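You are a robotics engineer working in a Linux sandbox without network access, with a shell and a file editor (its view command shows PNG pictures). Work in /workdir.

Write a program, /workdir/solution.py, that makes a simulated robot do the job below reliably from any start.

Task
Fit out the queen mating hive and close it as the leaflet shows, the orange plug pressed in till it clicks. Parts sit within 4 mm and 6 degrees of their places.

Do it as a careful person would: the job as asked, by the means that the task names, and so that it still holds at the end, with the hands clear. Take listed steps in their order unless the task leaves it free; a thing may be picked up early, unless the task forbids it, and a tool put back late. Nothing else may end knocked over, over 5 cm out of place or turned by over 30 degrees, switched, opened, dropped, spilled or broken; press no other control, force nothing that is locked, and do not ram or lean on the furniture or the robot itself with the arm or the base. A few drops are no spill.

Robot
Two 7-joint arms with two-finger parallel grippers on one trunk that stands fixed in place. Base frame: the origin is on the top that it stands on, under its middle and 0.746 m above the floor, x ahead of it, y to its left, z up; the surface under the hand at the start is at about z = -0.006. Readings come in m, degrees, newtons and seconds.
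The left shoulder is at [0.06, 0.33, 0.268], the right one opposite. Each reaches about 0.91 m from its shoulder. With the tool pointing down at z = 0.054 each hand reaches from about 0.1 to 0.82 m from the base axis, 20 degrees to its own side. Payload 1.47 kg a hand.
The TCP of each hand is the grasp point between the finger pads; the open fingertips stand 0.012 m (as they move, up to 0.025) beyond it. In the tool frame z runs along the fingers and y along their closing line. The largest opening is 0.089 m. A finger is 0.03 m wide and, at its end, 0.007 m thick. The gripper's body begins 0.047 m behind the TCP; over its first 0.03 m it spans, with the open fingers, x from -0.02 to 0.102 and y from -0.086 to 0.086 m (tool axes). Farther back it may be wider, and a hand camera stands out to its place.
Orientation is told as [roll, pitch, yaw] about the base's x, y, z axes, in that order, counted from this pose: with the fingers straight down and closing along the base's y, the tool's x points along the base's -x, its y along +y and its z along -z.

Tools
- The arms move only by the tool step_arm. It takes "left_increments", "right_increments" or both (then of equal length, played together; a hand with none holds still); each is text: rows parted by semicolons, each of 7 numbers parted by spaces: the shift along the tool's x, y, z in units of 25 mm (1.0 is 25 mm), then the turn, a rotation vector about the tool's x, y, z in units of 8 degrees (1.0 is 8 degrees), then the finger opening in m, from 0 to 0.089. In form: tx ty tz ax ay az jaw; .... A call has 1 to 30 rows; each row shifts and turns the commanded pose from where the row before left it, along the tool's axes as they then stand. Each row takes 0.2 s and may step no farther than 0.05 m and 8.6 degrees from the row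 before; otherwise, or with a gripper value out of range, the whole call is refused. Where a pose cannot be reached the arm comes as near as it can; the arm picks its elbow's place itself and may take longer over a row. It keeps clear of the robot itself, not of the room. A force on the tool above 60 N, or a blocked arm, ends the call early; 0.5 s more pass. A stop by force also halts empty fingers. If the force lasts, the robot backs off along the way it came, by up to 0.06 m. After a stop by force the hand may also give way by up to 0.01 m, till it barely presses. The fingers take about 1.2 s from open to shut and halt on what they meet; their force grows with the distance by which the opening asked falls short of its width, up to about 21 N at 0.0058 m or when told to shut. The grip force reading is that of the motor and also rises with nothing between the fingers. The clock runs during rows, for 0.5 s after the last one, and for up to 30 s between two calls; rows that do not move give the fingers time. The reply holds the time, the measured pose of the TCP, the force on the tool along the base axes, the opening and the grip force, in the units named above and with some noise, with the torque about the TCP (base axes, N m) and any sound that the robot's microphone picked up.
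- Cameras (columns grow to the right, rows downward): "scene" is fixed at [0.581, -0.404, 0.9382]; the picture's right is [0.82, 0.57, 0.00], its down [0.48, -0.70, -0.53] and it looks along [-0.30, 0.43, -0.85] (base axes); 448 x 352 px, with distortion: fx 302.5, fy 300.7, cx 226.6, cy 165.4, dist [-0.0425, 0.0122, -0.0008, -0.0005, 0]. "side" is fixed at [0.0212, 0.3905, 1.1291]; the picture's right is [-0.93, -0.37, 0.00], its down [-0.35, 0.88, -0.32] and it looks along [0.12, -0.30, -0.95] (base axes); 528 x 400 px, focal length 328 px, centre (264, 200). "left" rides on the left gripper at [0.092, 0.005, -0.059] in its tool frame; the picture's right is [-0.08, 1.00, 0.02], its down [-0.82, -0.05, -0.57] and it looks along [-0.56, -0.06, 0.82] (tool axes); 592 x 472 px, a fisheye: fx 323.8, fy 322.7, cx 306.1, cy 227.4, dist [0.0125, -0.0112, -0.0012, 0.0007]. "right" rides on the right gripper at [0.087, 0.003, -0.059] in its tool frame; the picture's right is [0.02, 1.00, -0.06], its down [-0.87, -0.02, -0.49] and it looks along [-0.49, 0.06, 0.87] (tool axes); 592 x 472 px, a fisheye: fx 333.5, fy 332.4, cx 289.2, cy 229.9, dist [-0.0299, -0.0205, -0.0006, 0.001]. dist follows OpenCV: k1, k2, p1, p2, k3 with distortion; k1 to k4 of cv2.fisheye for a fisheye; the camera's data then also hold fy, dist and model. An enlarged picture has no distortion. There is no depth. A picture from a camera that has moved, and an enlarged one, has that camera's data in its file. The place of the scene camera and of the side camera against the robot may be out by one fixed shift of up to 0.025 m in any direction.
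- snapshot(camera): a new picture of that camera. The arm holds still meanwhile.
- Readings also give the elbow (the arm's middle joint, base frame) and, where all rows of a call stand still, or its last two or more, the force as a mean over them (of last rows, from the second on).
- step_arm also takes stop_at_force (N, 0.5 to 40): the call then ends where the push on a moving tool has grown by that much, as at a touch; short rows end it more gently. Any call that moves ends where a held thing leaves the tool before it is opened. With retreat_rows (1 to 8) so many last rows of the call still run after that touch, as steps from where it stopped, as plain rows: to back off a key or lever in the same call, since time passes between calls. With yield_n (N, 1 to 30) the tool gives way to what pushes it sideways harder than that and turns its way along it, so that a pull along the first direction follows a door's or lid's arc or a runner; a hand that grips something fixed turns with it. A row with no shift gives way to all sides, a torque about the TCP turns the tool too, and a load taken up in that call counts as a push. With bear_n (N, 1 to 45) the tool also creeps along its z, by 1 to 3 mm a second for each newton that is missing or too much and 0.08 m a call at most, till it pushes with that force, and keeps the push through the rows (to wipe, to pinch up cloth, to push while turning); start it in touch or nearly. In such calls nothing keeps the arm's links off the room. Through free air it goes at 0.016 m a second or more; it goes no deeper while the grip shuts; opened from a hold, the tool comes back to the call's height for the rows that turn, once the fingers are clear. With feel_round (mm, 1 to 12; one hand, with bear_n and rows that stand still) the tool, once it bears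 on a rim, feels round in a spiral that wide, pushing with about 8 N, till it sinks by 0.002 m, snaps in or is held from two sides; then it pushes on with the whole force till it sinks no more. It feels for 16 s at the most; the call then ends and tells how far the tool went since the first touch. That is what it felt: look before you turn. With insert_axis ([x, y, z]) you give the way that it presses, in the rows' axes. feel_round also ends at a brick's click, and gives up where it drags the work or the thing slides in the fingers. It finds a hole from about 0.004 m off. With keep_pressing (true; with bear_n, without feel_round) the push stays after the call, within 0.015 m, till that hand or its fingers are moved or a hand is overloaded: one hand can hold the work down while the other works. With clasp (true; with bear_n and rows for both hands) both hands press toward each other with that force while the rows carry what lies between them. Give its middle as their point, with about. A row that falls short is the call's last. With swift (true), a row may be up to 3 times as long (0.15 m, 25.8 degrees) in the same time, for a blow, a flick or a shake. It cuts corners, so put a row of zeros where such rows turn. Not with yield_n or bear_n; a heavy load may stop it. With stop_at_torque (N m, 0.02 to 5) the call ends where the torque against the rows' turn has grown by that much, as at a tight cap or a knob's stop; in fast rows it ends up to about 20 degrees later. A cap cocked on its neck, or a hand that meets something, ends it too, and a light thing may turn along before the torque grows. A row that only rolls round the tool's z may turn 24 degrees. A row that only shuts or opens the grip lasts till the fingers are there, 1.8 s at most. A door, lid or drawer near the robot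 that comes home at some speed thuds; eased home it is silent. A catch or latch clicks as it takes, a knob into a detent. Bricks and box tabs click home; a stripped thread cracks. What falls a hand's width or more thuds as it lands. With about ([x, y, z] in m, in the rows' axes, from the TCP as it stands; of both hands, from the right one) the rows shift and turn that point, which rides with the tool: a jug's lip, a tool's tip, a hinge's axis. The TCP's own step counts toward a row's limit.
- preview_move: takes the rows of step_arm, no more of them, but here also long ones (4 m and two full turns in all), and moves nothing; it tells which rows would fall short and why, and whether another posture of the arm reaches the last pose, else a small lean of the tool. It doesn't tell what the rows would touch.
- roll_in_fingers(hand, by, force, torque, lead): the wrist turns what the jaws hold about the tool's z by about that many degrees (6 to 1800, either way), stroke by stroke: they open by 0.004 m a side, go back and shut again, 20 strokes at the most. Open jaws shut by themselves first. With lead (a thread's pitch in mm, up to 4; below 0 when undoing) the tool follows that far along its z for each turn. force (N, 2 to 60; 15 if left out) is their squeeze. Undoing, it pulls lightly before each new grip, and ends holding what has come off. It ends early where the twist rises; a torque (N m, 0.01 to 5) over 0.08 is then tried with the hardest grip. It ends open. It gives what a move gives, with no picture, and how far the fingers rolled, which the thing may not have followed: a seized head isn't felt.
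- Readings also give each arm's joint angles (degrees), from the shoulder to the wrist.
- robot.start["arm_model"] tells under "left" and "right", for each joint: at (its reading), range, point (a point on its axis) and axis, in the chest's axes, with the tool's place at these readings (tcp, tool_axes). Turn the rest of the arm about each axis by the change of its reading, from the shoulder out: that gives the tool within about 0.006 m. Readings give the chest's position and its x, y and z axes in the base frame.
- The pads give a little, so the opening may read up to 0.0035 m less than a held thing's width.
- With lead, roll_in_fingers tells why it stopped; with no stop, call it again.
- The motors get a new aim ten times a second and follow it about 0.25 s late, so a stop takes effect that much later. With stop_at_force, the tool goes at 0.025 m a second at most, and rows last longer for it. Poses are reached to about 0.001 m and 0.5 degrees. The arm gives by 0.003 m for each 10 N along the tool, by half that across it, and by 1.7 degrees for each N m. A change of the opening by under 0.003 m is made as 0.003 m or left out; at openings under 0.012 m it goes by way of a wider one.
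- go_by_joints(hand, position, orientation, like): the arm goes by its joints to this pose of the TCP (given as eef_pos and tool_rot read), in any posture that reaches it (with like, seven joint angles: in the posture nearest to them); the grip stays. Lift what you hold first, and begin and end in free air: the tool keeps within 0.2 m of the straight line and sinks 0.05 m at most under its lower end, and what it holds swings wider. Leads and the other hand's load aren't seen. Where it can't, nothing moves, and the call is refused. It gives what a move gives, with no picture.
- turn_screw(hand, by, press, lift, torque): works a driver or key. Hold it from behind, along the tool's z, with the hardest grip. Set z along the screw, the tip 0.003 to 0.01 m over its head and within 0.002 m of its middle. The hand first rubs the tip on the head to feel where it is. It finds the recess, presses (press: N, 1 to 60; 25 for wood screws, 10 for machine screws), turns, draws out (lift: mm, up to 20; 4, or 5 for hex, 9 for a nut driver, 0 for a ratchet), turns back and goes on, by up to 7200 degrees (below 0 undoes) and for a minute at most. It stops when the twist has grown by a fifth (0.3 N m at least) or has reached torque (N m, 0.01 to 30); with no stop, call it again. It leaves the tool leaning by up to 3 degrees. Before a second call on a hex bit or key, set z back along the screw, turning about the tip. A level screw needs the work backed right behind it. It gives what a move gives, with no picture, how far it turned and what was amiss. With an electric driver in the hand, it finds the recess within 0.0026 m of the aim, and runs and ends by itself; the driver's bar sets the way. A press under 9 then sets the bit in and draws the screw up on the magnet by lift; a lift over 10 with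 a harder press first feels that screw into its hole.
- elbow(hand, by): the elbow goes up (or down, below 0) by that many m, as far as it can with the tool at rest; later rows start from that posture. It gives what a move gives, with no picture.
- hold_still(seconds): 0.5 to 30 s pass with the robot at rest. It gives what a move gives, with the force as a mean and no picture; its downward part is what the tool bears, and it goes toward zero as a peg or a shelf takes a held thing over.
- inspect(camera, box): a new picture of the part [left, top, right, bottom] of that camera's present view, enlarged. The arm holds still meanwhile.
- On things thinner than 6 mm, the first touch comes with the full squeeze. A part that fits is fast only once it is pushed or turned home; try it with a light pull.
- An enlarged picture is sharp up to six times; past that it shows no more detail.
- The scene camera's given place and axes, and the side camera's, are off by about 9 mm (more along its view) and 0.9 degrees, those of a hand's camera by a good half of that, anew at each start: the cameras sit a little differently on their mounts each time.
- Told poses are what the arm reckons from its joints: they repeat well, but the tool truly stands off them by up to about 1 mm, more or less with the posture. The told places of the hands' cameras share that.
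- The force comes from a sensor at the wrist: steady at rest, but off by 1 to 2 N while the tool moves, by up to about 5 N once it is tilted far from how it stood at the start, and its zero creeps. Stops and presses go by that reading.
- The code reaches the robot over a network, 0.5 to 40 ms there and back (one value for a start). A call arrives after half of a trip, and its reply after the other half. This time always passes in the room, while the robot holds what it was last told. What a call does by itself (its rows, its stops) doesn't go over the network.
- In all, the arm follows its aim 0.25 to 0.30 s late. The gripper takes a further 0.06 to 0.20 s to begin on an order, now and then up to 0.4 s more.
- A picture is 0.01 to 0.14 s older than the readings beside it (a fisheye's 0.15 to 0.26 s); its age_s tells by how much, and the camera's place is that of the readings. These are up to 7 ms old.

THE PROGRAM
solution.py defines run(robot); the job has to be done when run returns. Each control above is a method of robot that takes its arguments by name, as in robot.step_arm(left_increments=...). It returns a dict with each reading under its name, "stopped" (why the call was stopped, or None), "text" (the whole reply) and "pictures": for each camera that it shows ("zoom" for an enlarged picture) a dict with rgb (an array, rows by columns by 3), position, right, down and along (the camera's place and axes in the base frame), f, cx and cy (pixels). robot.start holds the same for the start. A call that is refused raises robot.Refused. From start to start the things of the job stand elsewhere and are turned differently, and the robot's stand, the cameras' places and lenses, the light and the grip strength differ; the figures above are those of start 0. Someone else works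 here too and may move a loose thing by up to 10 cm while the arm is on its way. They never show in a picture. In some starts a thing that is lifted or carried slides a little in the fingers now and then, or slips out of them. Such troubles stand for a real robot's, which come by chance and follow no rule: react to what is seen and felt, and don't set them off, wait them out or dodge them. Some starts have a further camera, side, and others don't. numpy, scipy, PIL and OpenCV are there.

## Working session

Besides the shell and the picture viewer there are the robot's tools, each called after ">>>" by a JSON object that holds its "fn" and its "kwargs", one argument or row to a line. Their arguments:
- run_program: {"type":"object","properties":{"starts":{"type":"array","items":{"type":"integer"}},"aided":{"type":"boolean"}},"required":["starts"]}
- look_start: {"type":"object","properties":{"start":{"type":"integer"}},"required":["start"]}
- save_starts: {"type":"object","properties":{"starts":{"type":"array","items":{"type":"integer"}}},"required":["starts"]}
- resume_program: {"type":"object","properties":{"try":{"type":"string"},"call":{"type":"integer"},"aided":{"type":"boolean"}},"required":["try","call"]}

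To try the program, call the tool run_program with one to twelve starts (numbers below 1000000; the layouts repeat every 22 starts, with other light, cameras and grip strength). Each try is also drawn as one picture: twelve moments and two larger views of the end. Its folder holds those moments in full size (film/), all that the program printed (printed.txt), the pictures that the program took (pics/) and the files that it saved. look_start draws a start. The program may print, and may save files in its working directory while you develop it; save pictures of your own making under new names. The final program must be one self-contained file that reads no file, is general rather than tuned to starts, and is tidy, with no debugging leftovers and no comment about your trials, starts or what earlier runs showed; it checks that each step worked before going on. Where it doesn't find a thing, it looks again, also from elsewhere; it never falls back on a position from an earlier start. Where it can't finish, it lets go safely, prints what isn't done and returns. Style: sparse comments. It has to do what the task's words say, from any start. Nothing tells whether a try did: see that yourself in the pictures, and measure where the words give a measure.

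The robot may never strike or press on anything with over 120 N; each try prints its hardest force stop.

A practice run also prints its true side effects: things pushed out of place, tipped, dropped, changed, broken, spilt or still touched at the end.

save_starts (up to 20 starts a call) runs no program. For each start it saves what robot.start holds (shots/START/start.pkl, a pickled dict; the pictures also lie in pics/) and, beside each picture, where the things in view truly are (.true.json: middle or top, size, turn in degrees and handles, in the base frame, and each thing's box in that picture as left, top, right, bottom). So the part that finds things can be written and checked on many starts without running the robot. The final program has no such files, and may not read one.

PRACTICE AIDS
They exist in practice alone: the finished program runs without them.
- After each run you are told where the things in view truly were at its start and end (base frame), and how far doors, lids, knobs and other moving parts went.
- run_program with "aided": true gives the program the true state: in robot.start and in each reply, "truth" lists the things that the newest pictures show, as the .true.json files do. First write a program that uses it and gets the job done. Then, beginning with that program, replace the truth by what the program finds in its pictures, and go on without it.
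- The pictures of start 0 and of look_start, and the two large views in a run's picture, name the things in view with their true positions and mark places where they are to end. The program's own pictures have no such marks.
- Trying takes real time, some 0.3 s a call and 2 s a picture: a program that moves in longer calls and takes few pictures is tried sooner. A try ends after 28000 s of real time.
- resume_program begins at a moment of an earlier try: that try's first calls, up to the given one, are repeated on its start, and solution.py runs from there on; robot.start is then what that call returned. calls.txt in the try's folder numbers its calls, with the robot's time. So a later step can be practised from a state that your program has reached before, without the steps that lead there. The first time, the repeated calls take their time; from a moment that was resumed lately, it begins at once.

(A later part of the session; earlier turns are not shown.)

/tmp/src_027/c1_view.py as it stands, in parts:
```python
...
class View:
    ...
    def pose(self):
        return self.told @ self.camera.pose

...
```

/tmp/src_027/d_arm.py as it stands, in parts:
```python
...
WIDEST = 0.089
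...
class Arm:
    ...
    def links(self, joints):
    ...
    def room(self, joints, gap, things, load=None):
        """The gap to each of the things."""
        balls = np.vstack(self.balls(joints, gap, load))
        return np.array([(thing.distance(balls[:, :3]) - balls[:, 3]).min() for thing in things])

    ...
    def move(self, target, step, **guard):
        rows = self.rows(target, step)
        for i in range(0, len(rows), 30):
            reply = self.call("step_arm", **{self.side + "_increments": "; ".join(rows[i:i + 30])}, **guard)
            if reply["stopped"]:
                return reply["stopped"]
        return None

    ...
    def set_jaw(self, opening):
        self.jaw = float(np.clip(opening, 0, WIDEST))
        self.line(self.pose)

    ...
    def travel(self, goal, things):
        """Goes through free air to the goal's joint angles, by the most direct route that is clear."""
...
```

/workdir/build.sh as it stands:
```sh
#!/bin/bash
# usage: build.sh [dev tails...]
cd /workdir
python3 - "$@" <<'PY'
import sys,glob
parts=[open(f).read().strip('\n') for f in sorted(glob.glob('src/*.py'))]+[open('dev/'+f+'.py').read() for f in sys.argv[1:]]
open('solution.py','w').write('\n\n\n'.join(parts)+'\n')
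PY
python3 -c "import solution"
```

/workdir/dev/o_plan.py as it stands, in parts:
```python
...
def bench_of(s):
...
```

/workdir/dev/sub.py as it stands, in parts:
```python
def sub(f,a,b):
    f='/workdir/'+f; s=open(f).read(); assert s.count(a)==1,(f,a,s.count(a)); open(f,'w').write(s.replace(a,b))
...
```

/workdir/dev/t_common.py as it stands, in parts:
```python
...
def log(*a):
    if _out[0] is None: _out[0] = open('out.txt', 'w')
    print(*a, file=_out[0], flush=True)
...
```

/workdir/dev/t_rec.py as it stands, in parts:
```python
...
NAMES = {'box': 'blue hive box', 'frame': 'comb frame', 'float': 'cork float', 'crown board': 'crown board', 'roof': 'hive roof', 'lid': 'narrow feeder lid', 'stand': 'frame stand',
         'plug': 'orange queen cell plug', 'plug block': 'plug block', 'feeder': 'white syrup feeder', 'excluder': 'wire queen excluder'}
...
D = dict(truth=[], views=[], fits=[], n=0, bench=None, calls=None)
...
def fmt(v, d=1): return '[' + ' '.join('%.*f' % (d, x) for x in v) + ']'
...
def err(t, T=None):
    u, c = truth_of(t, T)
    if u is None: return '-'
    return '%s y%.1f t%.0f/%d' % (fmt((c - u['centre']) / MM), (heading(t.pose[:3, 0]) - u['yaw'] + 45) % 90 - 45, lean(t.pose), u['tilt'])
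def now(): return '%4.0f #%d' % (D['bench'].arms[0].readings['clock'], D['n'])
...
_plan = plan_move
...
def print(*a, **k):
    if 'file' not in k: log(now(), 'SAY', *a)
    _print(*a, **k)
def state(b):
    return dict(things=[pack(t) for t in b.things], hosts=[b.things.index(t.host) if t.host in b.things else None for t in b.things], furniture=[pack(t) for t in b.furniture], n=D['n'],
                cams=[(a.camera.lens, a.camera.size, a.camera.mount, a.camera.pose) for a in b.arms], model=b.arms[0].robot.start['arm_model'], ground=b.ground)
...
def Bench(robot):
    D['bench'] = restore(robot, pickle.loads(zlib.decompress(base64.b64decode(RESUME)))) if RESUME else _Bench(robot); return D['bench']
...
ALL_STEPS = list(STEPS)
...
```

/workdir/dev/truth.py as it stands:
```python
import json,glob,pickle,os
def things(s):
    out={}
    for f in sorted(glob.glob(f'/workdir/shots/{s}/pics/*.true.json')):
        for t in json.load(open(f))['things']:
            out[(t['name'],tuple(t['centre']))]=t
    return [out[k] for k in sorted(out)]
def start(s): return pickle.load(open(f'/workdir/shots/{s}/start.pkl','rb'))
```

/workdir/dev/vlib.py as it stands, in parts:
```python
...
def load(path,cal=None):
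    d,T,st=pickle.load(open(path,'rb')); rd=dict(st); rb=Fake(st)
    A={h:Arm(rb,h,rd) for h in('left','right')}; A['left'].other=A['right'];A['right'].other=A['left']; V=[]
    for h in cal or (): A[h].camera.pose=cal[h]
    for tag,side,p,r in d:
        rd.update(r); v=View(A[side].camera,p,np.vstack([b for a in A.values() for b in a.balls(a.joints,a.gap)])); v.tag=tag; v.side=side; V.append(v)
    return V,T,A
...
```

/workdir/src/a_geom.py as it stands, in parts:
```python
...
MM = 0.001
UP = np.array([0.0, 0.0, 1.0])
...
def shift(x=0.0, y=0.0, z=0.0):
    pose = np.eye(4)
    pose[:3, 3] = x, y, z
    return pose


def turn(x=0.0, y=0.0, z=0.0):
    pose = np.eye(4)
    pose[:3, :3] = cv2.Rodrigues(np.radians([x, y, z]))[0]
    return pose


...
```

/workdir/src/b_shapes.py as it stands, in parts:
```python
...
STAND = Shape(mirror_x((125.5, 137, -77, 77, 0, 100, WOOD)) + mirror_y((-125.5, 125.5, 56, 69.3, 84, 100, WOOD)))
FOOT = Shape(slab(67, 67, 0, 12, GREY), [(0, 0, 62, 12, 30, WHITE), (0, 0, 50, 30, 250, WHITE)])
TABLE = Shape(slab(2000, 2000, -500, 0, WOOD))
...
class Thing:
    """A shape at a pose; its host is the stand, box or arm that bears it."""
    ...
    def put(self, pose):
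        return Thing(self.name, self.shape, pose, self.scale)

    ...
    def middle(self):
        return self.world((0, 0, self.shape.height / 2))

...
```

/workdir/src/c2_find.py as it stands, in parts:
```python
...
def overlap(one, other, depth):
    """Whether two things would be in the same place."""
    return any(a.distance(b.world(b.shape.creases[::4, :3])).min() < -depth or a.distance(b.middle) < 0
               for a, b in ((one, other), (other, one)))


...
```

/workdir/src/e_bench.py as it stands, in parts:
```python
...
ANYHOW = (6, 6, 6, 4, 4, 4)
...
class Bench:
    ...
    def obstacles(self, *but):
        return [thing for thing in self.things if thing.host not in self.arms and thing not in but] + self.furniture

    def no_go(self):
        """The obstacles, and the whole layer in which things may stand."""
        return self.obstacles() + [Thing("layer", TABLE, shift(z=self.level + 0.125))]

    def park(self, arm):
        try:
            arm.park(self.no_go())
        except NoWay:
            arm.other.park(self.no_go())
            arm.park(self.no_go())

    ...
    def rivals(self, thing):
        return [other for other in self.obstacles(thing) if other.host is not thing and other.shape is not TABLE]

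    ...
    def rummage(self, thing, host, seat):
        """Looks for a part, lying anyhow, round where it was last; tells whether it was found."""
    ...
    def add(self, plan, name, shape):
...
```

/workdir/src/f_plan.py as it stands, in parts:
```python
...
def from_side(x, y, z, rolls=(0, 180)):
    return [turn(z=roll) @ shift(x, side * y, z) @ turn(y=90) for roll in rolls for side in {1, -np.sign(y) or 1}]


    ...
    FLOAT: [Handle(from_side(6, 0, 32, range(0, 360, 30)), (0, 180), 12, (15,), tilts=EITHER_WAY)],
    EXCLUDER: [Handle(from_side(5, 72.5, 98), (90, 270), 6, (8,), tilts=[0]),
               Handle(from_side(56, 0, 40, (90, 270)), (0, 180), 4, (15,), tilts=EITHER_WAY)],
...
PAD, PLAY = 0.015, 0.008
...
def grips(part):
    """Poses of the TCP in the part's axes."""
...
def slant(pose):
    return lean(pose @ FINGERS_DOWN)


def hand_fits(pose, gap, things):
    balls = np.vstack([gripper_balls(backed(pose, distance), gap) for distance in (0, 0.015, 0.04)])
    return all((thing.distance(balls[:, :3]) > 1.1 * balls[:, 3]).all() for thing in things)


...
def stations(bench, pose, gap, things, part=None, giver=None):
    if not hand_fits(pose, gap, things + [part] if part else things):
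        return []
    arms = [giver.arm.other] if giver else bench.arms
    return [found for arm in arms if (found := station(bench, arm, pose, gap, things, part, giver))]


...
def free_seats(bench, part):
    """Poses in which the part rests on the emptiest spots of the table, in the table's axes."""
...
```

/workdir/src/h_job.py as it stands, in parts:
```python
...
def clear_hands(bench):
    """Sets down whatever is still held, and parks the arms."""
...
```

```bash
cd /workdir && cat dev/t_common.py dev/t_rec.py dev/res.py dev/o_plan.py dev/o.sh dev/mv.sh dev/sub.py; ls runs dev
```

```text
import pickle, time
np.set_printoptions(suppress=True, linewidth=200, precision=2)
_out = [None]
def log(*a):
    if _out[0] is None: _out[0] = open('out.txt', 'w')
    print(*a, file=_out[0], flush=True)
SHAPES = {'blue hive box': BOX, 'comb frame': FRAME, 'cork float': FLOAT, 'crown board': CROWN, 'hive roof': ROOF, 'narrow feeder lid': LID,
          'orange queen cell plug': PLUG, 'plug block': BLOCK, 'white syrup feeder': FEEDER, 'wire queen excluder': EXCLUDER}
def true_thing(t):
    size = np.array(t['size']) / MM
    pose = shift(*t['centre'][:2], t['foot_top_z'][0]) @ turn(z=t['yaw'])
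    if t['name'] == 'frame stand': return Thing(t['name'], STAND, pose, size / [274, 154, 100])
    if t['name'] not in SHAPES:
        y = np.linspace(-size[1] / 2, size[1] / 2, 7)
        return Thing(t['name'], Shape([(-size[0] / 2, size[0] / 2, y[i], y[i + 1], 0, size[2] * (i + 1) / 6, WHITE) for i in range(6)]), pose)
    shape = SHAPES[t['name']]; nominal = shape.high.max(0) - shape.low.min(0); s = size.max() / nominal.max()
    if shape is BOX: pose = pose @ shift(y=0.015 * s)
    return Thing(t['name'], shape, pose, s)
import traceback, base64, zlib
NAMES = {'box': 'blue hive box', 'frame': 'comb frame', 'float': 'cork float', 'crown board': 'crown board', 'roof': 'hive roof', 'lid': 'narrow feeder lid', 'stand': 'frame stand',
         'plug': 'orange queen cell plug', 'plug block': 'plug block', 'feeder': 'white syrup feeder', 'excluder': 'wire queen excluder'}
SHAPE_NAME = {v: k for k, v in list(globals().items()) if isinstance(v, Shape)}
D = dict(truth=[], views=[], fits=[], n=0, bench=None, calls=None)
RESUME = None; STOP_AFTER = 99; SKIP = ()
def pack(t): return (t.name, SHAPE_NAME.get(t.shape), t.pose.copy(), t.scale.copy())
def unpack(p): return Thing(p[0], globals()[p[1]], p[2], p[3])
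def fmt(v, d=1): return '[' + ' '.join('%.*f' % (d, x) for x in v) + ']'
def truth_of(t, T=None):
    c = t.world((t.shape.low.min(0) + t.shape.high.max(0)) / 2); T = [u for u in (D['truth'] if T is None else T) if u['name'] == NAMES.get(t.name)]
    return (min(T, key=lambda u: norm(c - u['centre'])) if T else None), c
def err(t, T=None):
    u, c = truth_of(t, T)
    if u is None: return '-'
    return '%s y%.1f t%.0f/%d' % (fmt((c - u['centre']) / MM), (heading(t.pose[:3, 0]) - u['yaw'] + 45) % 90 - 45, lean(t.pose), u['tilt'])
def now(): return '%4.0f #%d' % (D['bench'].arms[0].readings['clock'], D['n'])
_call = Arm.call
def call(self, control, **k):
    D['n'] += 1
    if D['calls'] is None: D['calls'] = open('moves.txt', 'w')
    try: r = _call(self, control, **k)
    except Failed as f:
        print(now(), self.side[0], control, 'FAILED', f, file=D['calls'], flush=True); log(now(), 'CALL FAILED', str(f)[:200], *(isinstance(f, Lost) and [self.readings['stopped'], fmt(self.pose[:3, 3] / MM), self.gap] or []))
        if control == 'go_by_joints' and isinstance(f, NoWay):
            m = inv(self.pose) @ self.links(np.array(k['like']))[3]; D['n'] += 1
            log('   from', fmt(self.joints, 0), 'to', fmt(k['like'], 0), self.robot.preview_move(**{self.side + '_increments': ' '.join('%.5f' % v for v in (*m[:3, 3] / .025, *rotvec(m) / 8, self.jaw))})['text'][35:130])
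        raise
    if 'truth' in r and control in ('snapshot', 'inspect'): D['truth'] = r['truth']
    extra = [l for l in r['text'].split('\n') if not l.startswith(('left', 'right', 'clock', 'chest'))]
    print(now(), self.side[0], control, fmt(self.pose[:3, 3] / MM), fmt(self.force), 'gap %.1f' % (self.gap / MM), 'Tz %.2f' % r.get(self.side + '_wrist_torque', [0, 0, 0])[2], 'miss ' + fmt((self.pose - D['target'])[:3, 3] / MM) + '%.1f' % norm(rotvec(inv(self.pose) @ D['target'])) if control == 'step_arm' else '', ' | '.join(extra)[:300], file=D['calls'], flush=True)
    return r
Arm.call = call
def rows(self, target, step, _rows=Arm.rows):
    D['target'] = target; return _rows(self, target, step)
Arm.rows = rows
_look = Arm.look
def look(self, target, radius):
    v = _look(self, target, radius); v.id = len(D['views'])
    D['views'].append(dict(n=D['n'], side=self.side, lens={k: x for k, x in v.lens.items() if k != 'rgb'}, truth=D['truth'], png=cv2.imencode('.jpg', v.lens['rgb'], [1, 97, 7, 0x111111])[1],
                           rd={k: x for k, x in self.readings.items() if k not in ('pictures', 'truth', 'text', 'arm_model')}))
    return v
Arm.look = look
def track(self, thing, views, spread, frame=None, least=SEEN, _track=Bench.track):
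    before = thing.put(thing.pose); D['fits'].append((pack(thing), [v.id for v in views], spread, [pack(o) for o in self.others(thing)], frame, thing.host in self.arms))
    ok = _track(self, thing, views, spread, frame, least); f = np.eye(4) if frame is None else frame
    log(now(), '  track', len(D['fits']) - 1, thing.name, 'held' * (thing.host in self.arms), '%.2f' % D['last'].score, 'd', fmt((D['last'].middle - before.middle) @ f[:3, :3] / MM), fmt(rotvec(D['last'].pose @ inv(before.pose)) @ f[:3, :3]), 'err', err(D['last']), '' if ok else 'NOT SEEN')
    return ok
Bench.track = track
_fit = fit
def fit(*a, **k):
    D['last'] = _fit(*a, **k)
    if a[2][2] == 14: log(now(), '  hint', a[0].name, '%.2f' % D['last'].score, err(D['last']))
    return D['last']
_plan = plan_move
def plan_move(bench, part, host, seats):
    m = _plan(bench, part, host, seats); log(now(), 'PLAN', part.name, m.arm.side, 'to', m.host.name, 'slant %.0f/%.0f drop %.0f cost %.1f' % (slant(part.pose @ m.grip.pose), slant(m.seat @ m.grip.pose), m.drop / MM, m.cost), 'pull %.1f' % m.start.pull if m.start.pull else '', 'at %s slant %.0f' % (fmt(bench.stand.local(m.start.helper.pose[:3, 3]), 0), slant(m.start.helper.pose)) if m.start.helper else ''); return m
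_print = print
def print(*a, **k):
    if 'file' not in k: log(now(), 'SAY', *a)
    _print(*a, **k)
def state(b):
    return dict(things=[pack(t) for t in b.things], hosts=[b.things.index(t.host) if t.host in b.things else None for t in b.things], furniture=[pack(t) for t in b.furniture], n=D['n'],
                cams=[(a.camera.lens, a.camera.size, a.camera.mount, a.camera.pose) for a in b.arms], model=b.arms[0].robot.start['arm_model'], ground=b.ground)
def restore(robot, S):
    robot.start.update(arm_model=S['model'], pictures={h: dict(c[0], rgb=np.zeros((472, 592, 3), np.uint8)) for h, c in zip(('left', 'right'), S['cams'])})
    b = _Bench(robot); b.things = [unpack(p) for p in S['things']]; b.furniture = [unpack(p) for p in S['furniture']]; D['n'] = S['n']
    for t, h in zip(b.things, S['hosts']): t.host = None if h is None else b.things[h]
    for a, c in zip(b.arms, S['cams']): a.camera.lens, a.camera.size, a.camera.mount, a.camera.pose = c
    if b.things: b.table, b.box, b.stand = b.furniture[0], b.things[0], ([t for t in b.things if t.shape is STAND] + [None])[0]
    b.survey = lambda: None; b.ground = S.get('ground')
    if b.ground is None and b.things: b.ground = cv2.convexHull(np.vstack([a.shoulder for a in b.arms] + [t.outline() for t in b.things])[:, :2].astype(np.float32))
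    return b
_Bench = Bench
def Bench(robot):
    D['bench'] = restore(robot, pickle.loads(zlib.decompress(base64.b64decode(RESUME)))) if RESUME else _Bench(robot); return D['bench']
_fit_part = fit_part
def fit_part(bench, step):
    k = ALL_STEPS.index(step); pickle.dump(state(bench), open('state%d.pkl' % k, 'wb')); log(now(), 'STEP', k, step.name)
    if k == 0:
        T = [u for v in D['views'] for u in v['truth']]; log('scale %.4f level %.1f' % (bench.box.scale[0], bench.level / MM))
        for t in bench.things: log('   found', t.name, '%.2f' % t.score, err(t, T))
    if k >= STOP_AFTER: raise KeyboardInterrupt
    return _fit_part(bench, step)
ALL_STEPS = list(STEPS)
_run = run
def run(robot):
    STEPS[:] = [s for i, s in enumerate(ALL_STEPS) if i not in SKIP]
    try: _run(robot)
    except KeyboardInterrupt: pass
    except Exception: log(traceback.format_exc()); _print('CRASH')
    log(now(), 'END')
    pickle.dump(dict(views=D['views'], fits=D['fits'], state=state(D['bench'])), open('rec.pkl', 'wb'))
import sys,pickle,zlib,base64,subprocess
# res.py run step [stop_after] [tails...]: builds a solution that resumes before this step
run,k=sys.argv[1],int(sys.argv[2]); raw=open(f'/workdir/runs/{run}/state{k}.pkl','rb').read()
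open('/workdir/dev/t_res.py','w').write('RESUME = %r\nSKIP = range(%d)\nSTOP_AFTER = %s\n'%(base64.b64encode(zlib.compress(raw)),k,sys.argv[3]))
subprocess.run(['/workdir/build.sh','t_common','t_rec','t_res',*sys.argv[4:]])
n=pickle.loads(raw)['n']; t=[l for l in open(f'/workdir/runs/{run}/out.txt') if f'STEP {k} ' in l][0]
print(t.strip()); print(*open(f'/workdir/runs/{run}/calls.txt').read().split('\n')[n-2:n+1],sep=' | ')
from vlib import *
import solution,builtins
from truth import things,start
def bench_of(s):
    T=things(s); B=Bench(Fake(start(s))); B.things=[true_thing(t) for t in T if 'leaf' not in t['name']]
    B.box=[t for t in B.things if t.shape is BOX][0]; B.stand=[t for t in B.things if t.shape is STAND][0]
    B.table=Thing('table',TABLE,shift(z=B.box.pose[2,3])); B.furniture=[B.table]+[true_thing(t) for t in T if 'leaf' in t['name']]
    for t in B.things:
        if t.shape is not STAND: t.scale[:]=SC[s%22]
        if t.shape in(FRAME,EXCLUDER): t.host=B.stand
        elif t.shape is PLUG: t.pose=shift(*t.pose[:2,3],B.level+.011*t.scale[0])@turn(z=s*97)@turn(y=90)@shift(z=-.0225)
        else: t.pose[2,3]=B.level
    B.ground=cv2.convexHull(np.vstack([a.shoulder for a in B.arms]+[t.outline() for t in B.things])[:,:2].astype(np.float32))
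    return B
STEPS=[(FEEDER,(75,0,12.8),180),(FLOAT,(75,28.2,15.8),90),(FLOAT,(75,-28.2,15.8),90),(EXCLUDER,(41,0,13),180)]+[(FRAME,(x,0,19),180) for x in FRAME_X]+[(LID,(76.2,0,118),180),(CROWN,(-34.7,0,118),180),(PLUG,(-34.7,0,106),30),(ROOF,(0,0,96),180)]
if __name__=='__main__':
  for s in [int(a) for a in sys.argv[1:]] or range(22):
    B=bench_of(s); out=[]; t0=time.time()
    for shape,p,step in STEPS:
        part=[t for t in B.things if t.shape is shape and t.host is not B.box][0]
        seats=[shift(*np.array(p)*B.box.scale*MM)@turn(z=a) for a in range(0,360,step)]
        m=solution._plan(B,part,seats)
        out.append('%s%d/%d/%.1f'%(m.arm.side[0]+'*'*(m.host is B.table),round(lean(m.grip.pose@FINGERS_DOWN)),round(m.drop/MM),m.cost) if m else '-'+part.name.split()[-1]+'-')
        part.pose=B.box.pose@seats[0]; part.host=B.box
    builtins.print(s,[o for o in out if float(o.split("/")[2])>1.2 or "*" in o],'%.0fs'%(time.time()-t0))
#!/bin/bash
# o.sh run [pattern to drop]
grep -v "${2:-found\|box  0.[3-9]}" /workdir/runs/$1/out.txt | sed 's/track //; s/  */ /g; s/-0\.0/0/g; s/\b0\./\./g' | cut -c1-${3:-130}
#!/bin/bash
# mv.sh run from to
awk -v a=$2 -v b=$3 '{n=substr($2,2)+0} n>=a && n<=b' /workdir/runs/$1/moves.txt | sed -E 's/(left|right) joints allow[^|]*//; s/ Tz [-0-9.]+//; s/step_arm/s/; s/hold_still/h/; s/stopped in row [0-9]+ .[a-z ]*.: the force on the tool changed[^|]*/TOUCH/; s/  */ /g' | cut -c1-${4:-120}
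def sub(f,a,b):
    f='/workdir/'+f; s=open(f).read(); assert s.count(a)==1,(f,a,s.count(a)); open(f,'w').write(s.replace(a,b))
def between(f,a,b,new):
    f='/workdir/'+f; s=open(f).read(); assert s.count(a)==1,(f,a,s.count(a)); i=s.index(a); j=s.index(b,i+1) if b else len(s); open(f,'w').write(s[:i]+new+s[j:])
dev:
MUJOCO_LOG.TXT
c1.py
c2.py
cal.pkl
cal0.pkl
cal0.py
explib.py
m_box.py
m_parts.py
m_stand.py
meas.py
mj.py
mj2.py
mj3.py
mj4.py
mj5.py
mont.py
mv.sh
o.sh
o1.py
o2.py
o3.py
o_hold.py
o_meet.py
o_plan.py
o_plug.py
o_pull.py
o_twist.py
plotlay.py
r1.py
r10.py
r11.py
r12.py
r13.py
r14.py
r2.py
r3.py
r4.py
r5.py
r6.py
r7.py
r8.py
r9.py
res.py
rlib.py
sub.py
t_common.py
t_len.py
t_pull.py
t_rec.py
t_res.py
t_seek.py
t_twist.py
t_twist2.py
truth.py
tw.py
v0.py
v1.py
v10.py
v11.py
v2.py
v3.py
v4.py
v5.py
v6.py
v7.py
v8.py
v9.py
vlib.py

runs:
003_start0
004_start0
005_start0
006_start0
007_start0
008_start0
008_start13
008_start19
009_start0
009_start19
010_start3
010_start5
011_start0
011_start1
011_start16
011_start19
011_start3
011_start5
012_start0
012_start1
012_start11
012_start13
012_start14
012_start17
012_start5
012_start6
013_start0
013_start1
013_start13
013_start14
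013_start16
013_start19
013_start3
013_start8
014_start24
015_start22
015_start25
015_start27
015_start30
015_start31
015_start34
015_start36
015_start37
015_start41
016_start30
016_start36
016_start41
017_start36
017_start41
018_start4
019_start20
019_start9
020_start20
021_start20
022_start20
023_start20
024_start44
024_start45
024_start46
024_start49
024_start50
024_start51
024_start52
024_start62
025_start66
025_start67
025_start68
025_start71
025_start73
025_start74
025_start76
025_start78
026_start71
027_start100
027_start101
027_start102
027_start104
027_start106
027_start109
027_start88
027_start89
027_start93
027_start94
027_start96
027_start99
```

```bash
cd /workdir; cat dev/vlib.py dev/rlib.py dev/r10.py dev/o_pull.py
```

```text
import sys,pickle,time
sys.path[:0]=['/workdir','/workdir/dev']
from solution import *
from mont import mont
from builtins import print
np.set_printoptions(suppress=True,linewidth=200,precision=2)
class Fake:
    def __init__(s,st): s.start=st
def load(path,cal=None):
    d,T,st=pickle.load(open(path,'rb')); rd=dict(st); rb=Fake(st)
    A={h:Arm(rb,h,rd) for h in('left','right')}; A['left'].other=A['right'];A['right'].other=A['left']; V=[]
    for h in cal or (): A[h].camera.pose=cal[h]
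    for tag,side,p,r in d:
        rd.update(r); v=View(A[side].camera,p,np.vstack([b for a in A.values() for b in a.balls(a.joints,a.gap)])); v.tag=tag; v.side=side; V.append(v)
    return V,T,A
def draw(v,things,k=2,mask=True,crop=None):
    im=v.lens['rgb'].copy()
    if mask: m=v.sight<8; im[m]=im[m]*0.7+np.array([0,0,70])
    im=cv2.resize(im,None,fx=k,fy=k,interpolation=cv2.INTER_CUBIC)
    for i,t in enumerate(things):
        p,_=t.edges(v.eye,[o for o in things if o is not t]); u=v.pixels(p); u=u[v.shows(p,u)]
        for q in u: cv2.circle(im,(int(round((q[0]+.5)*k-.5)),int(round((q[1]+.5)*k-.5))),1 if crop is not None else 2,[(255,0,255),(0,255,0),(0,0,255),(0,255,255)][i%4],-1)
    if crop is not None:
        u=v.pixels(crop.outline())*k; c=(u.min(0)+u.max(0))/2; w=int((u.max(0)-u.min(0)).max()*1.3)+20; im=cv2.getRectSubPix(im,(min(w,1400),)*2,(float(c[0]),float(c[1])))
    return im
LOGS={24:'/workdir/runs/014_start24/log.pkl',**{s:f'/workdir/runs/015_start{s}/log.pkl' for s in (22,25,27,30,31,34,36,37,41)}}
SC=np.array([1.0206,1.0551,0.9505,1.0853,0.9686,1.0369,1.0728,0.9429,1.0493,0.957,0.9522,1.0112,1.0135,1.0853,1.0499,0.9649,1.0653,1.0627,1.0389,1.0811,0.9895,1.0389])/1.0038
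def edge_stats(pairs,sym=(0,1),reach=1.5,minn=150):
    import collections
    G=collections.defaultdict(list)
    for t,v,others in pairs:
        e=v.edges_near(t,others,reach*MM)
        if e is None: continue
        p,n,size,off,st=e; m=st*np.exp(-.5*(off/(reach*MM))**2); k=m.argmax(1); r=np.arange(len(k)); off=off[r,k]/MM; m=m[r,k]
        L=t.local(p); n=n@t.pose[:3,:3]; cr=t.shape.creases
        from scipy.spatial import cKDTree
        d,j=cKDTree(cr[:,:3]).query(L)
        for i in np.where(d<1e-3)[0]:
            a=np.abs(cr[j[i],3:]); 
            if a.max()<.9999: continue
            a=a.argmax(); q=L[i].copy(); nn=n[i].copy()
            for b in sym:
                if q[b]<0: q[b]*=-1; nn[b]*=-1
            G[(a,*np.round(np.delete(q,a),1).tolist())].append((*np.delete(nn,a),off[i],m[i]))
    for k in sorted(G):
        g=np.array(G[k])
        if len(g)<minn: continue
        x=np.zeros(2)
        for it in range(8):
            w=g[:,3]/(1+((g[:,2]-g[:,:2]@x)/.4)**2); x=np.linalg.solve((g[:,:2].T*w)@g[:,:2]+np.eye(2)*w.sum()*.01,(g[:,:2].T*w)@g[:,2])
        print('xyz'[k[0]],k[1:],'n',len(g),'d',x,'str %.2f'%g[:,3].mean(),'res %.2f'%(1.5*np.median(np.abs(g[:,2]-g[:,:2]@x))))
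def loadcal(s):
    C=pickle.load(open('/workdir/dev/cal.pkl','rb')); V,T,A=load(LOGS[s],C[s][2])
    for h in A: A[h].camera.pose=C[s][2][h]
    return V,T,A,Thing('box',BOX,*C[s][:2])
from vlib import *
import solution,glob,builtins
print=builtins.print
class Rec:
    def __init__(s,name):
        s.path=glob.glob(f'/workdir/runs/{name}')[0]; R=pickle.load(open(s.path+'/rec.pkl','rb')); s.R=R; s.fits=R['fits']; s.cache={}
        s.B=restore(Fake(dict(R['views'][0]['rd'])),R['state'])
    def view(s,i):
        if i not in s.cache:
            if len(s.cache)>25: s.cache.clear()
            d=s.R['views'][i]; s.B.arms[0].readings.update(d['rd']); a=s.B.arms[d['side']=='right']
            v=View(a.camera,dict(d['lens'],rgb=cv2.imdecode(d['png'],1)),np.vstack([b for a in s.B.arms for b in a.balls(a.joints,a.gap)])); v.truth=d['truth']; v.tool=a.pose; v.id=i; s.cache[i]=v
        return s.cache[i]
    def case(s,k):
        t,ids,spread,others,frame,held=s.fits[k]
        return unpack(t),[s.view(i) for i in ids],spread,[unpack(o) for o in others],frame
def sheet(ims,cols,size,f='a.jpg'):
    ims=[cv2.resize(im,(size,size*im.shape[0]//im.shape[1]),interpolation=cv2.INTER_AREA) for im in ims]; h=max(i.shape[0] for i in ims)
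    ims=[np.pad(i,((0,h-i.shape[0]),(0,0),(0,0))) for i in ims]; ims+=[0*ims[0]]*(-len(ims)%cols)
    cv2.imwrite('/workdir/view/'+f,np.vstack([np.hstack(ims[i:i+cols]) for i in range(0,len(ims),cols)])[...,::-1])
def surveys(pat='*'):
    for f in sorted(glob.glob(f'/workdir/runs/{pat}/state0.pkl')):
        try: r=Rec(f.split('/')[-2])
        except Exception: continue
        r.S=pickle.load(open(f,'rb')); r.name=f.split('/')[-2]; r.ids=[i for i,d in enumerate(r.R['views']) if d['n']<=r.S['n']]
        T={}
        for i in r.ids:
            for u in r.R['views'][i]['truth']: T[(u['name'],*np.round(u['centre'],2))]=u
        r.T=list(T.values()); r.things=[unpack(p) for p in r.S['things']]
        yield r
from rlib import *
for r in surveys():
    B=r.B; B.things=[t for t in r.things if t.shape in(BOX,ROOF)]; B.box=B.things[0]; B.furniture=B.furniture[:1]; t0=time.time()
    V=[r.view(i) for i in r.ids if r.R['views'][i]['lens'].get('model')=='fisheye'][:8]
    plan=Plan(V,*TABLE_AREA,.004)
    leaflet = Thing("leaflet", LEAFLET, shift(z=B.level + 0.136) @ turn(x=60)); u=[u for u in r.T if 'leaf' in u['name']][0]
    F=search(plan, leaflet, [B.box], (15, 40, 8, 0, 0, 3, 6, 6), (-120, -60), 6, lambda g: g.middle[0]>B.box.middle[0]+.1)
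    print(r.name,len(V),'leaf',*['%.2f/%.0f'%(f.score,norm((f.middle-u['centre'])[:2])/MM) for f in F[:4]],end=' | ')
    seen=F[0]; B.furniture.append(Thing("leaflet", EASEL, shift(z=B.level - seen.pose[2, 3]) @ seen.pose @ turn(x=-60), seen.scale[0]))
    st=Thing('stand',STAND,shift(z=B.level)); u=truth_of(st,r.T)[0]; sh=lambda F:['%.2f/%.0f'%(f.score,norm((f.middle-u['centre'])[:2])/MM) for f in F[:5]]
    print('stand',*sh(B.candidates(plan,st)),end=' | ')
    V=[r.view(i) for i in r.ids[-3:]]; m=[t for t in r.things if t.shape is STAND][0].middle
    print(*sh(B.candidates(Plan(V,m-.25,m+.25,.002),st)),'%.0fs'%(time.time()-t0))
from o_plan import *
for s in [int(a) for a in sys.argv[1:]] or (0,1,3,5,6,8,11,12,13,14,16,18,21):
    B=bench_of(s); t0=time.time()
    for st in ALL_STEPS[:4]:
        part=[t for t in B.things if t.name==NAMES[st.name] and t.host is not B.box][0]; seats=[shift(*np.array(st.place)*B.box.scale*MM)@turn(z=a) for a in (0,180)]
        if st.name!='excluder': part.pose=B.box.pose@seats[0]; part.host=B.box
    part.pinched=True; m=solution._plan(B,part,B.box,seats); h=m.start.helper
    builtins.print(s,m.arm.side,'slant %.0f y %.0f drop %.0f cost %.1f pull %.1f'%(slant(m.start.pose),m.grip.spot[1,3]/MM,m.drop/MM,m.cost,m.start.pull),h and (fmt(B.stand.local(h.pose[:3,3]),0),round(slant(h.pose)),'%.1f'%h.cost),'%.0fs'%(time.time()-t0))
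```

```bash
cd /workdir && ./build.sh t_common t_rec && cat > dev/o_fall.py <<'E'
from o_plan import *
def upto(s,k):
    B=bench_of(s)
    for a in B.arms: B.furniture.append(Thing("foot",FOOT,shift(*a.shoulder[:2],B.level)))
    for st in ALL_STEPS[:k+1]:
        part=[t for t in B.things if t.name==NAMES[st.name] and t.host is not B.box][0]; seats=[shift(*np.array(st.place)*B.box.scale*MM)@turn(z=a) for a in range(0,360,st.symmetry)]
        if st is not ALL_STEPS[k]: part.pose=B.box.pose@seats[0]; part.host=B.box
    return B,part,seats
def lay(B,part,rest,rng,near):
    for _ in range(2000):
        R=turn(z=rng.uniform(0,360))@turn(*rest); t=part.put(R); p=near[:2]+rng.normal(size=2)*.1
        t=part.put(shift(*(p-t.middle[:2]),B.level-t.bottom)@R)
        if cv2.pointPolygonTest(B.ground,tuple(map(float,p)),True)>0 and not any(overlap(t,o,-.002) for o in B.rivals(part)): part.pose,part.host=t.pose,None; return
def desc(B,part,m): return '%s%s %d/%d c%.1f'%(m.arm.side[0],'*' if m.host is B.table else 'H' if m.start.giver else '',slant(part.pose@(m.start.giver or m).grip.pose),slant(m.seat@m.grip.pose),m.cost)
if __name__=='__main__':
  CASES={'float':(1,(0,99)),'feederS':(0,(0,90)),'feederE':(0,(90,0)),'feederU':(0,(0,180)),'excl':(3,(0,88)),'frame':(5,(0,88)),'lidU':(8,(0,155)),'crownU':(9,(160,0)),'roofU':(11,(165,0))}
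  for name in sys.argv[1].split(','):
    k,rest=CASES[name]; out=[]
    for s in map(int,sys.argv[2:]):
        B,part,seats=upto(s,k); rng=np.random.default_rng(s); lay(B,part,rest,rng,(part.middle+B.box.middle)/2); t0=time.process_time()
        try: d=desc(B,part,solution._plan(B,part,B.box,seats))
        except Lost: d='NONE'
        out.append('%d:%s %.0fs'%(s,d,time.process_time()-t0))
    builtins.print(name,*out,sep=' | ',flush=True)
E
cd dev && (timeout 550 python3 o_fall.py float,feederS,feederE 0 2 4 6 8 10 12 14 16 18 & timeout 550 python3 o_fall.py frame,excl 0 2 4 6 8 10 12 ; wait)
```

```text
frame | 0:NONE 0s | 2:NONE 0s | 4:NONE 1s | 6:NONE 0s | 8:NONE 1s | 10:NONE 0s | 12:NONE 1s
excl | 0:NONE 0s | 2:NONE 0s | 4:NONE 0s | 6:NONE 0s | 8:NONE 0s | 10:NONE 0s | 12:NONE 0s
float | 0:NONE 7s | 2:NONE 12s | 4:NONE 5s | 6:NONE 4s | 8:NONE 7s | 10:NONE 14s | 12:NONE 7s | 14:NONE 10s | 16:NONE 8s | 18:NONE 14s
feederS | 0:NONE 1s | 2:NONE 4s | 4:NONE 2s | 6:NONE 0s | 8:NONE 2s | 10:NONE 3s | 12:NONE 1s | 14:NONE 2s | 16:NONE 2s | 18:NONE 2s
feederE | 0:NONE 1s | 2:NONE 4s | 4:NONE 2s | 6:NONE 0s | 8:NONE 2s | 10:NONE 4s | 12:NONE 2s | 14:NONE 2s | 16:NONE 2s | 18:NONE 2s
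```

```bash
cd /workdir/dev && cat > o_fall2.py <<'E'
from o_fall import *
import collections
print=builtins.print
CASES={'float':(1,(0,99)),'feederS':(0,(0,90)),'feederE':(0,(90,0)),'feederU':(0,(0,180)),'excl':(3,(0,88)),'frame':(5,(0,88))}
for name in sys.argv[1].split(','):
    k,rest=CASES[name]; s=int(sys.argv[2])
    B,part,seats=upto(s,k); rng=np.random.default_rng(s); lay(B,part,rest,rng,(part.middle+B.box.middle)/2)
    things=B.obstacles(part); G=[g for g in grips(part) if slant(part.pose@g.pose)<70]
    F=[g for g in G if hand_fits(part.pose@g.pose,g.width+PLAY,things+[part])]
    F0=[g for g in G if hand_fits(part.pose@g.pose,g.width+PLAY,[part])]; F1=[g for g in G if hand_fits(part.pose@g.pose,g.width+PLAY,[B.table])]
    S=[g for g in F if stations(B,part.pose@g.pose,g.width+PLAY,things,part)]
    print(name,fmt(part.middle,2),len(G),len(F0),len(F1),len(F),len(S),collections.Counter((round(g.width/MM),round(slant(part.pose@g.pose)),round(slant(g.pose))) for g in S).most_common(40))
    print(' free',len(list(free_seats(B,part))))
E
python3 o_fall2.py float,feederS,feederE,excl,frame 2
```

```text
float [0.22 -0.07 0.01] 54 44 22 10 0 []
 free 36
feederS [0.26 -0.16 0.02] 10 4 6 2 0 []
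 free 24
feederE [0.24 -0.13 0.05] 14 14 13 13 0 []
 free 24
excl [0.60 0.32 0.00] 4 0 4 0 0 []
 free 30
frame [0.55 0.25 0.01] 20 16 20 2 0 []
 free 30
```

```bash
cd /workdir && sed -i 's/(0, 0, 50, 30, 250, WHITE)/(0, 0, 50, 30, 150, WHITE)/' src/b_shapes.py && ./build.sh t_common t_rec && cd dev && python3 o_fall2.py float,feederS,feederE,excl,frame 2;  (timeout 500 python3 o_fall.py float,feederS,feederE 0 2 4 6 8 10 12 14 16 18 & timeout 500 python3 o_fall.py frame,excl 0 2 4 6 8 10 12 ; wait)
```

```text
float [0.22 -0.07 0.01] 54 44 22 10 10 [((11, 35, 120), 2), ((11, 9, 90), 2), ((11, 21, 120), 2), ((11, 49, 60), 1), ((11, 60, 45), 1), ((11, 39, 60), 1), ((11, 54, 45), 1)]
 free 36
feederS [0.26 -0.16 0.02] 10 4 6 2 2 [((8, 60, 30), 1), ((8, 30, 60), 1)]
 free 24
feederE [0.24 -0.13 0.05] 14 14 13 13 10 [((48, 0, 90), 2), ((48, 30, 120), 2), ((48, 30, 60), 2), ((48, 45, 135), 2), ((48, 45, 45), 1), ((48, 60, 150), 1)]
 free 24
excl [0.60 0.32 0.00] 4 0 4 0 0 []
 free 30
frame [0.55 0.25 0.01] 20 16 20 2 2 [((13, 15, 90), 2)]
 free 30
frame | 0:NONE 0s | 2:rH 15/0 c5.9 4s | 4:rH 15/0 c5.6 4s | 6:NONE 0s | 8:lH 1/14 c5.4 4s | 10:NONE 0s | 12:lH 15/14 c6.7 4s
excl | 0:lH 2/14 c8.2 6s | 2:NONE 0s | 4:NONE 0s | 6:lH 2/14 c6.3 6s | 8:lH 1/14 c9.3 7s | 10:NONE 0s | 12:lH 2/14 c8.0 8s
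float | 0:NONE 4s | 2:rH 38/14 c4.5 19s | 4:lH 39/14 c4.5 19s | 6:NONE 6s | 8:lH 48/14 c5.1 16s | 10:rH 39/14 c4.5 26s | 12:lH 48/14 c4.2 12s | 14:lH 48/14 c3.5 17s | 16:lH 48/14 c4.8 12s | 18:lH 48/14 c3.4 19s
feederS | 0:lH 0/29 c10.6 2s | 2:r* 60/29 c4.9 0s | 4:r* 59/29 c5.0 0s | 6:r 30/59 c4.2 0s | 8:NONE 2s | 10:NONE 2s | 12:NONE 1s | 14:NONE 2s | 16:r* 29/59 c7.5 0s | 18:NONE 1s
feederE | 0:lH 29/0 c4.6 3s | 2:r* 30/59 c5.8 0s | 4:NONE 2s | 6:lH 30/0 c3.6 1s | 8:r* 29/59 c6.2 1s | 10:r* 29/59 c5.7 0s | 12:rH 0/0 c4.7 3s | 14:r* 29/59 c5.9 1s | 16:r* 29/59 c6.1 0s | 18:r* 29/59 c5.8 0s
```

```bash
cd /workdir/dev && for a in "float,frame 0" "float,frame 6" "excl,frame,feederS 10" "feederS 8" "feederS 12" "feederE,excl 4"; do python3 o_fall2.py $a | cut -c1-250; done
```

```text
float [0.21 0.09 0.01] 54 50 22 0 0 []
 free 18
frame [0.31 -0.14 0.00] 20 20 20 0 0 []
 free 6
float [0.27 -0.28 0.01] 54 46 23 6 3 [((13, 21, 120), 2), ((13, 9, 90), 1)]
 free 12
frame [0.26 -0.39 0.01] 20 20 20 0 0 []
 free 6
excl [0.36 -0.03 -0.00] 4 0 4 0 0 []
 free 30
frame [0.35 -0.10 0.00] 20 16 20 0 0 []
 free 30
feederS [0.24 0.04 0.02] 10 4 6 0 0 []
 free 24
feederS [0.18 -0.46 0.03] 10 6 6 0 0 []
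 free 18
feederS [0.17 -0.10 0.02] 10 6 6 1 1 [((8, 0, 90), 1)]
 free 6
feederE [0.09 -0.20 0.05] 14 14 13 11 3 [((49, 30, 120), 2), ((49, 0, 90), 1)]
 free 12
excl [0.38 -0.22 -0.00] 4 4 4 0 0 []
 free 12
```

```bash
cd /workdir && grep -h -B1 "slipped out" runs/027_*/out.txt | grep -v SAY | cut -c1-220 | head -30; for s in 93 94 96; do grep -A3 -m1 "slipped" runs/027_start$s/moves.txt | cut -c1-100; done
```

```text
3417 #1040   track 85 lid  0.48 d [0.3 -0.1 -0.0] [-0.0 -0.0 -0.0] err [0.4 -0.3 -0.2] y-0.5 t0/0 
3430 #1049 CALL FAILED the lid slipped out of the fingers stopped in row 5 (right hand): the held thing left the tool; the commanded pose is now the measured one [123.7 36.6 115.3] 0.0
--
3718 #1254   track 115 roof  0.48 d [0.0 0.1 -0.0] [-0.0 0.0 -0.0] err [0.5 -0.5 -1.0] y-0.2 t0/0 
3727 #1259 CALL FAILED the roof slipped out of the fingers stopped in row 4 (left hand): the force on the tool changed by as much as was asked; the commanded pose now lies on the row's line, as far along as the tool got 
--
2549 #847   track 65 frame  0.74 d [-1.0 0.1 -1.4] [-0.2 0.4 0.0] err [-0.1 -0.1 -1.6] y-0.0 t0/0 
2718 #886 CALL FAILED the frame slipped out of the fingers stopped (right hand): the held thing left the tool; the commanded pose is now the measured one [483.4 -22.6 313.4] 0.0
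--
 250 #146   track 5 feeder held 0.64 d [-0.4 -0.3 0.2] [-0.1 0.0 -0.1] err [-0.7 0.6 0.1] y0.3 t0/0 
 256 #150 CALL FAILED the feeder slipped out of the fingers stopped in row 15 (right hand): the held thing left the tool; the commanded pose is now the measured one [433.5 -120.3 213.6] 0.0
--
 431 #261   track 24 float  0.49 d [-0.4 -0.4 -0.0] [0.0 -0.0 -0.3] err [-0.8 0.1 -0.4] y-0.1 t0/0 
 444 #270 CALL FAILED the float slipped out of the fingers stopped in row 11 (right hand): the held thing left the tool; the commanded pose is now the measured one [263.0 -377.3 268.0] 0.0
--
 351 #204   track 9 float  0.48 d [0.1 -0.4 -0.0] [0.0 0.0 -0.1] err [-0.4 -0.8 -0.8] y0.5 t0/0 
 360 #210 CALL FAILED the float slipped out of the fingers stopped in row 7 (right hand): the held thing left the tool; the commanded pose is now the measured one [147.0 -567.4 217.0] 0.0
2718 #886 r go_by_joints FAILED the frame slipped out of the fingers
2720 #887 l step_arm [280.4 646.3 425.0] [-0.7 0.7 0.1] gap 59.5 Tz 0.00 miss [-1.2 0.6 0.0]0.0 
2721 #888 r step_arm [484.5 -25.4 314.1] [-0.7 -0.2 -0.3] gap 59.5 Tz 0.01 miss [0.1 0.0 -0.1]0.1 
2723 #889 r go_by_joints [340.8 -128.7 431.2] [-0.7 0.1 -0.3] gap 59.5 Tz 0.01  
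 256 #150 r step_arm FAILED the feeder slipped out of the fingers
 256 #151 l step_arm [280.7 645.7 424.7] [0.0 0.1 0.0] gap 59.9 Tz -0.02 miss [0.0 0.0 0.0]0.0 
 258 #152 r step_arm [433.5 -120.3 213.5] [-0.2 0.4 -0.2] gap 59.7 Tz 0.00 miss [0.0 0.0 0.0]0.0 
 260 #153 r go_by_joints [361.3 -161.1 431.5] [0.0 0.2 -0.3] gap 59.7 Tz -0.01  
 360 #210 r step_arm FAILED the float slipped out of the fingers
 360 #211 l step_arm [280.8 646.0 425.1] [-0.3 0.1 -0.4] gap 59.8 Tz -0.01 miss [0.0 0.0 0.0]0.0 
 362 #212 r step_arm [147.1 -567.5 217.1] [-0.8 -0.3 0.4] gap 59.5 Tz -0.02 miss [0.0 0.0 -0.1]0.1 
 364 #213 r go_by_joints [140.5 -557.4 502.6] [0.1 0.3 0.0] gap 59.5 Tz 0.00  
```

```bash
cd /workdir && python3 - <<'E'
import sys; sys.path.insert(0,'dev')
from sub import *
sub('src/f_plan.py','from_side(5, 72.5, 98)','from_side(5, 73.5, 98)')
sub('dev/t_rec.py',"""    if a[2][2] == 14: log(now(), '  hint', a[0].name, '%.2f' % D['last'].score, err(D['last']))
""","""    if D.get('rum') is not None and a[2] is ANYHOW: D['rum'].append(D['last'])
""")
sub('dev/t_rec.py',"_plan = plan_move\n","""def rummage(self, thing, host, seat, _r=Bench.rummage):
    D['rum'] = []; n = len(D['views']); t0 = time.process_time(); D.setdefault('rums', []).append((state(self), self.things.index(thing), n))
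    ok = _r(self, thing, host, seat); top = sorted(D['rum'], key=lambda s: -s.score)[:1]; D['rum'] = None
    log(now(), 'RUMMAGE', thing.name, ok, 'views %d-%d' % (n, len(D['views']) - 1), *['top %.2f %s' % (s.score, err(s)) for s in top], 'at', fmt(thing.middle / MM, 0), err(thing), getattr(thing.host, 'name', None), '%.0fs' % (time.process_time() - t0))
    return ok
Bench.rummage = rummage
_plan = plan_move
""")
sub('dev/t_rec.py',"""    m = _plan(bench, part, host, seats); log(now(), 'PLAN', part.name, m.arm.side,""","""    D.setdefault('plans', []).append((state(bench), bench.things.index(part), seats))
    m = _plan(bench, part, host, seats); g = m.start.giver; log(now(), 'PLAN', len(D['plans']) - 1, part.name, 'HANDOVER w%.0f s%.0f' % (g.grip.width / MM, slant(part.pose @ g.grip.pose)) if g else '', m.arm.side,""")
sub('dev/t_rec.py',"fits=D['fits'], state","fits=D['fits'], rums=D.get('rums'), plans=D.get('plans'), state")
E
cat > dev/t_drop.py <<'E'
DROPS = {0: .5, 1: 1, 2: .6, 3: .4, 4: .7, 6: .5, 8: .5, 9: .5, 10: .5, 11: .5}
_put = put
def put(bench, part, move, *a):
    k = D['k']; rng = np.random.default_rng([k, int(abs(bench.arms[0].robot.start['pictures']['left']['position'][0]) * 1e5)])
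    if k not in D.setdefault('dropped', set()) and rng.random() < DROPS.get(k, 0):
        D['dropped'].add(k); arm = move.arm; f = rng.choice([0, 0.3, 0.5, 0.7, 1]); bench.park(arm.other)
        j = arm.joints + f * (move.end.hover - arm.joints); p = (arm.links(j)[3] @ arm.load.pose)[:3, 3]
        if f and cv2.pointPolygonTest(bench.ground, (float(p[0]), float(p[1])), True) > 0.05 and arm.room(j, arm.gap, bench.no_go(), arm.load).min() > 0.01: arm.travel(j, bench.no_go())
        log(now(), 'DROP', part.name, f, fmt(arm.pose[:3, 3] / MM, 0))
        load, arm.load = arm.load, None; arm.set_jaw(min(arm.gap + 0.02, WIDEST)); arm.load = load; arm.set_jaw(0)
    D['dropped'].add(k)
    return _put(bench, part, move, *a)
_fp = fit_part
def fit_part(bench, step):
    D['k'] = ALL_STEPS.index(step)
    part = next(t for t in bench.things if t.name == step.name and t.host is not bench.box)
    try: _fp(bench, step)
    except Failed as f:
        log(now(), 'GAVE UP', f); clear_hands(bench); part.name = 'stray'
        if part.host is bench.box or D['k'] in (0, 9): raise
E
./build.sh t_common t_rec t_drop
```

```text
(no output)
```

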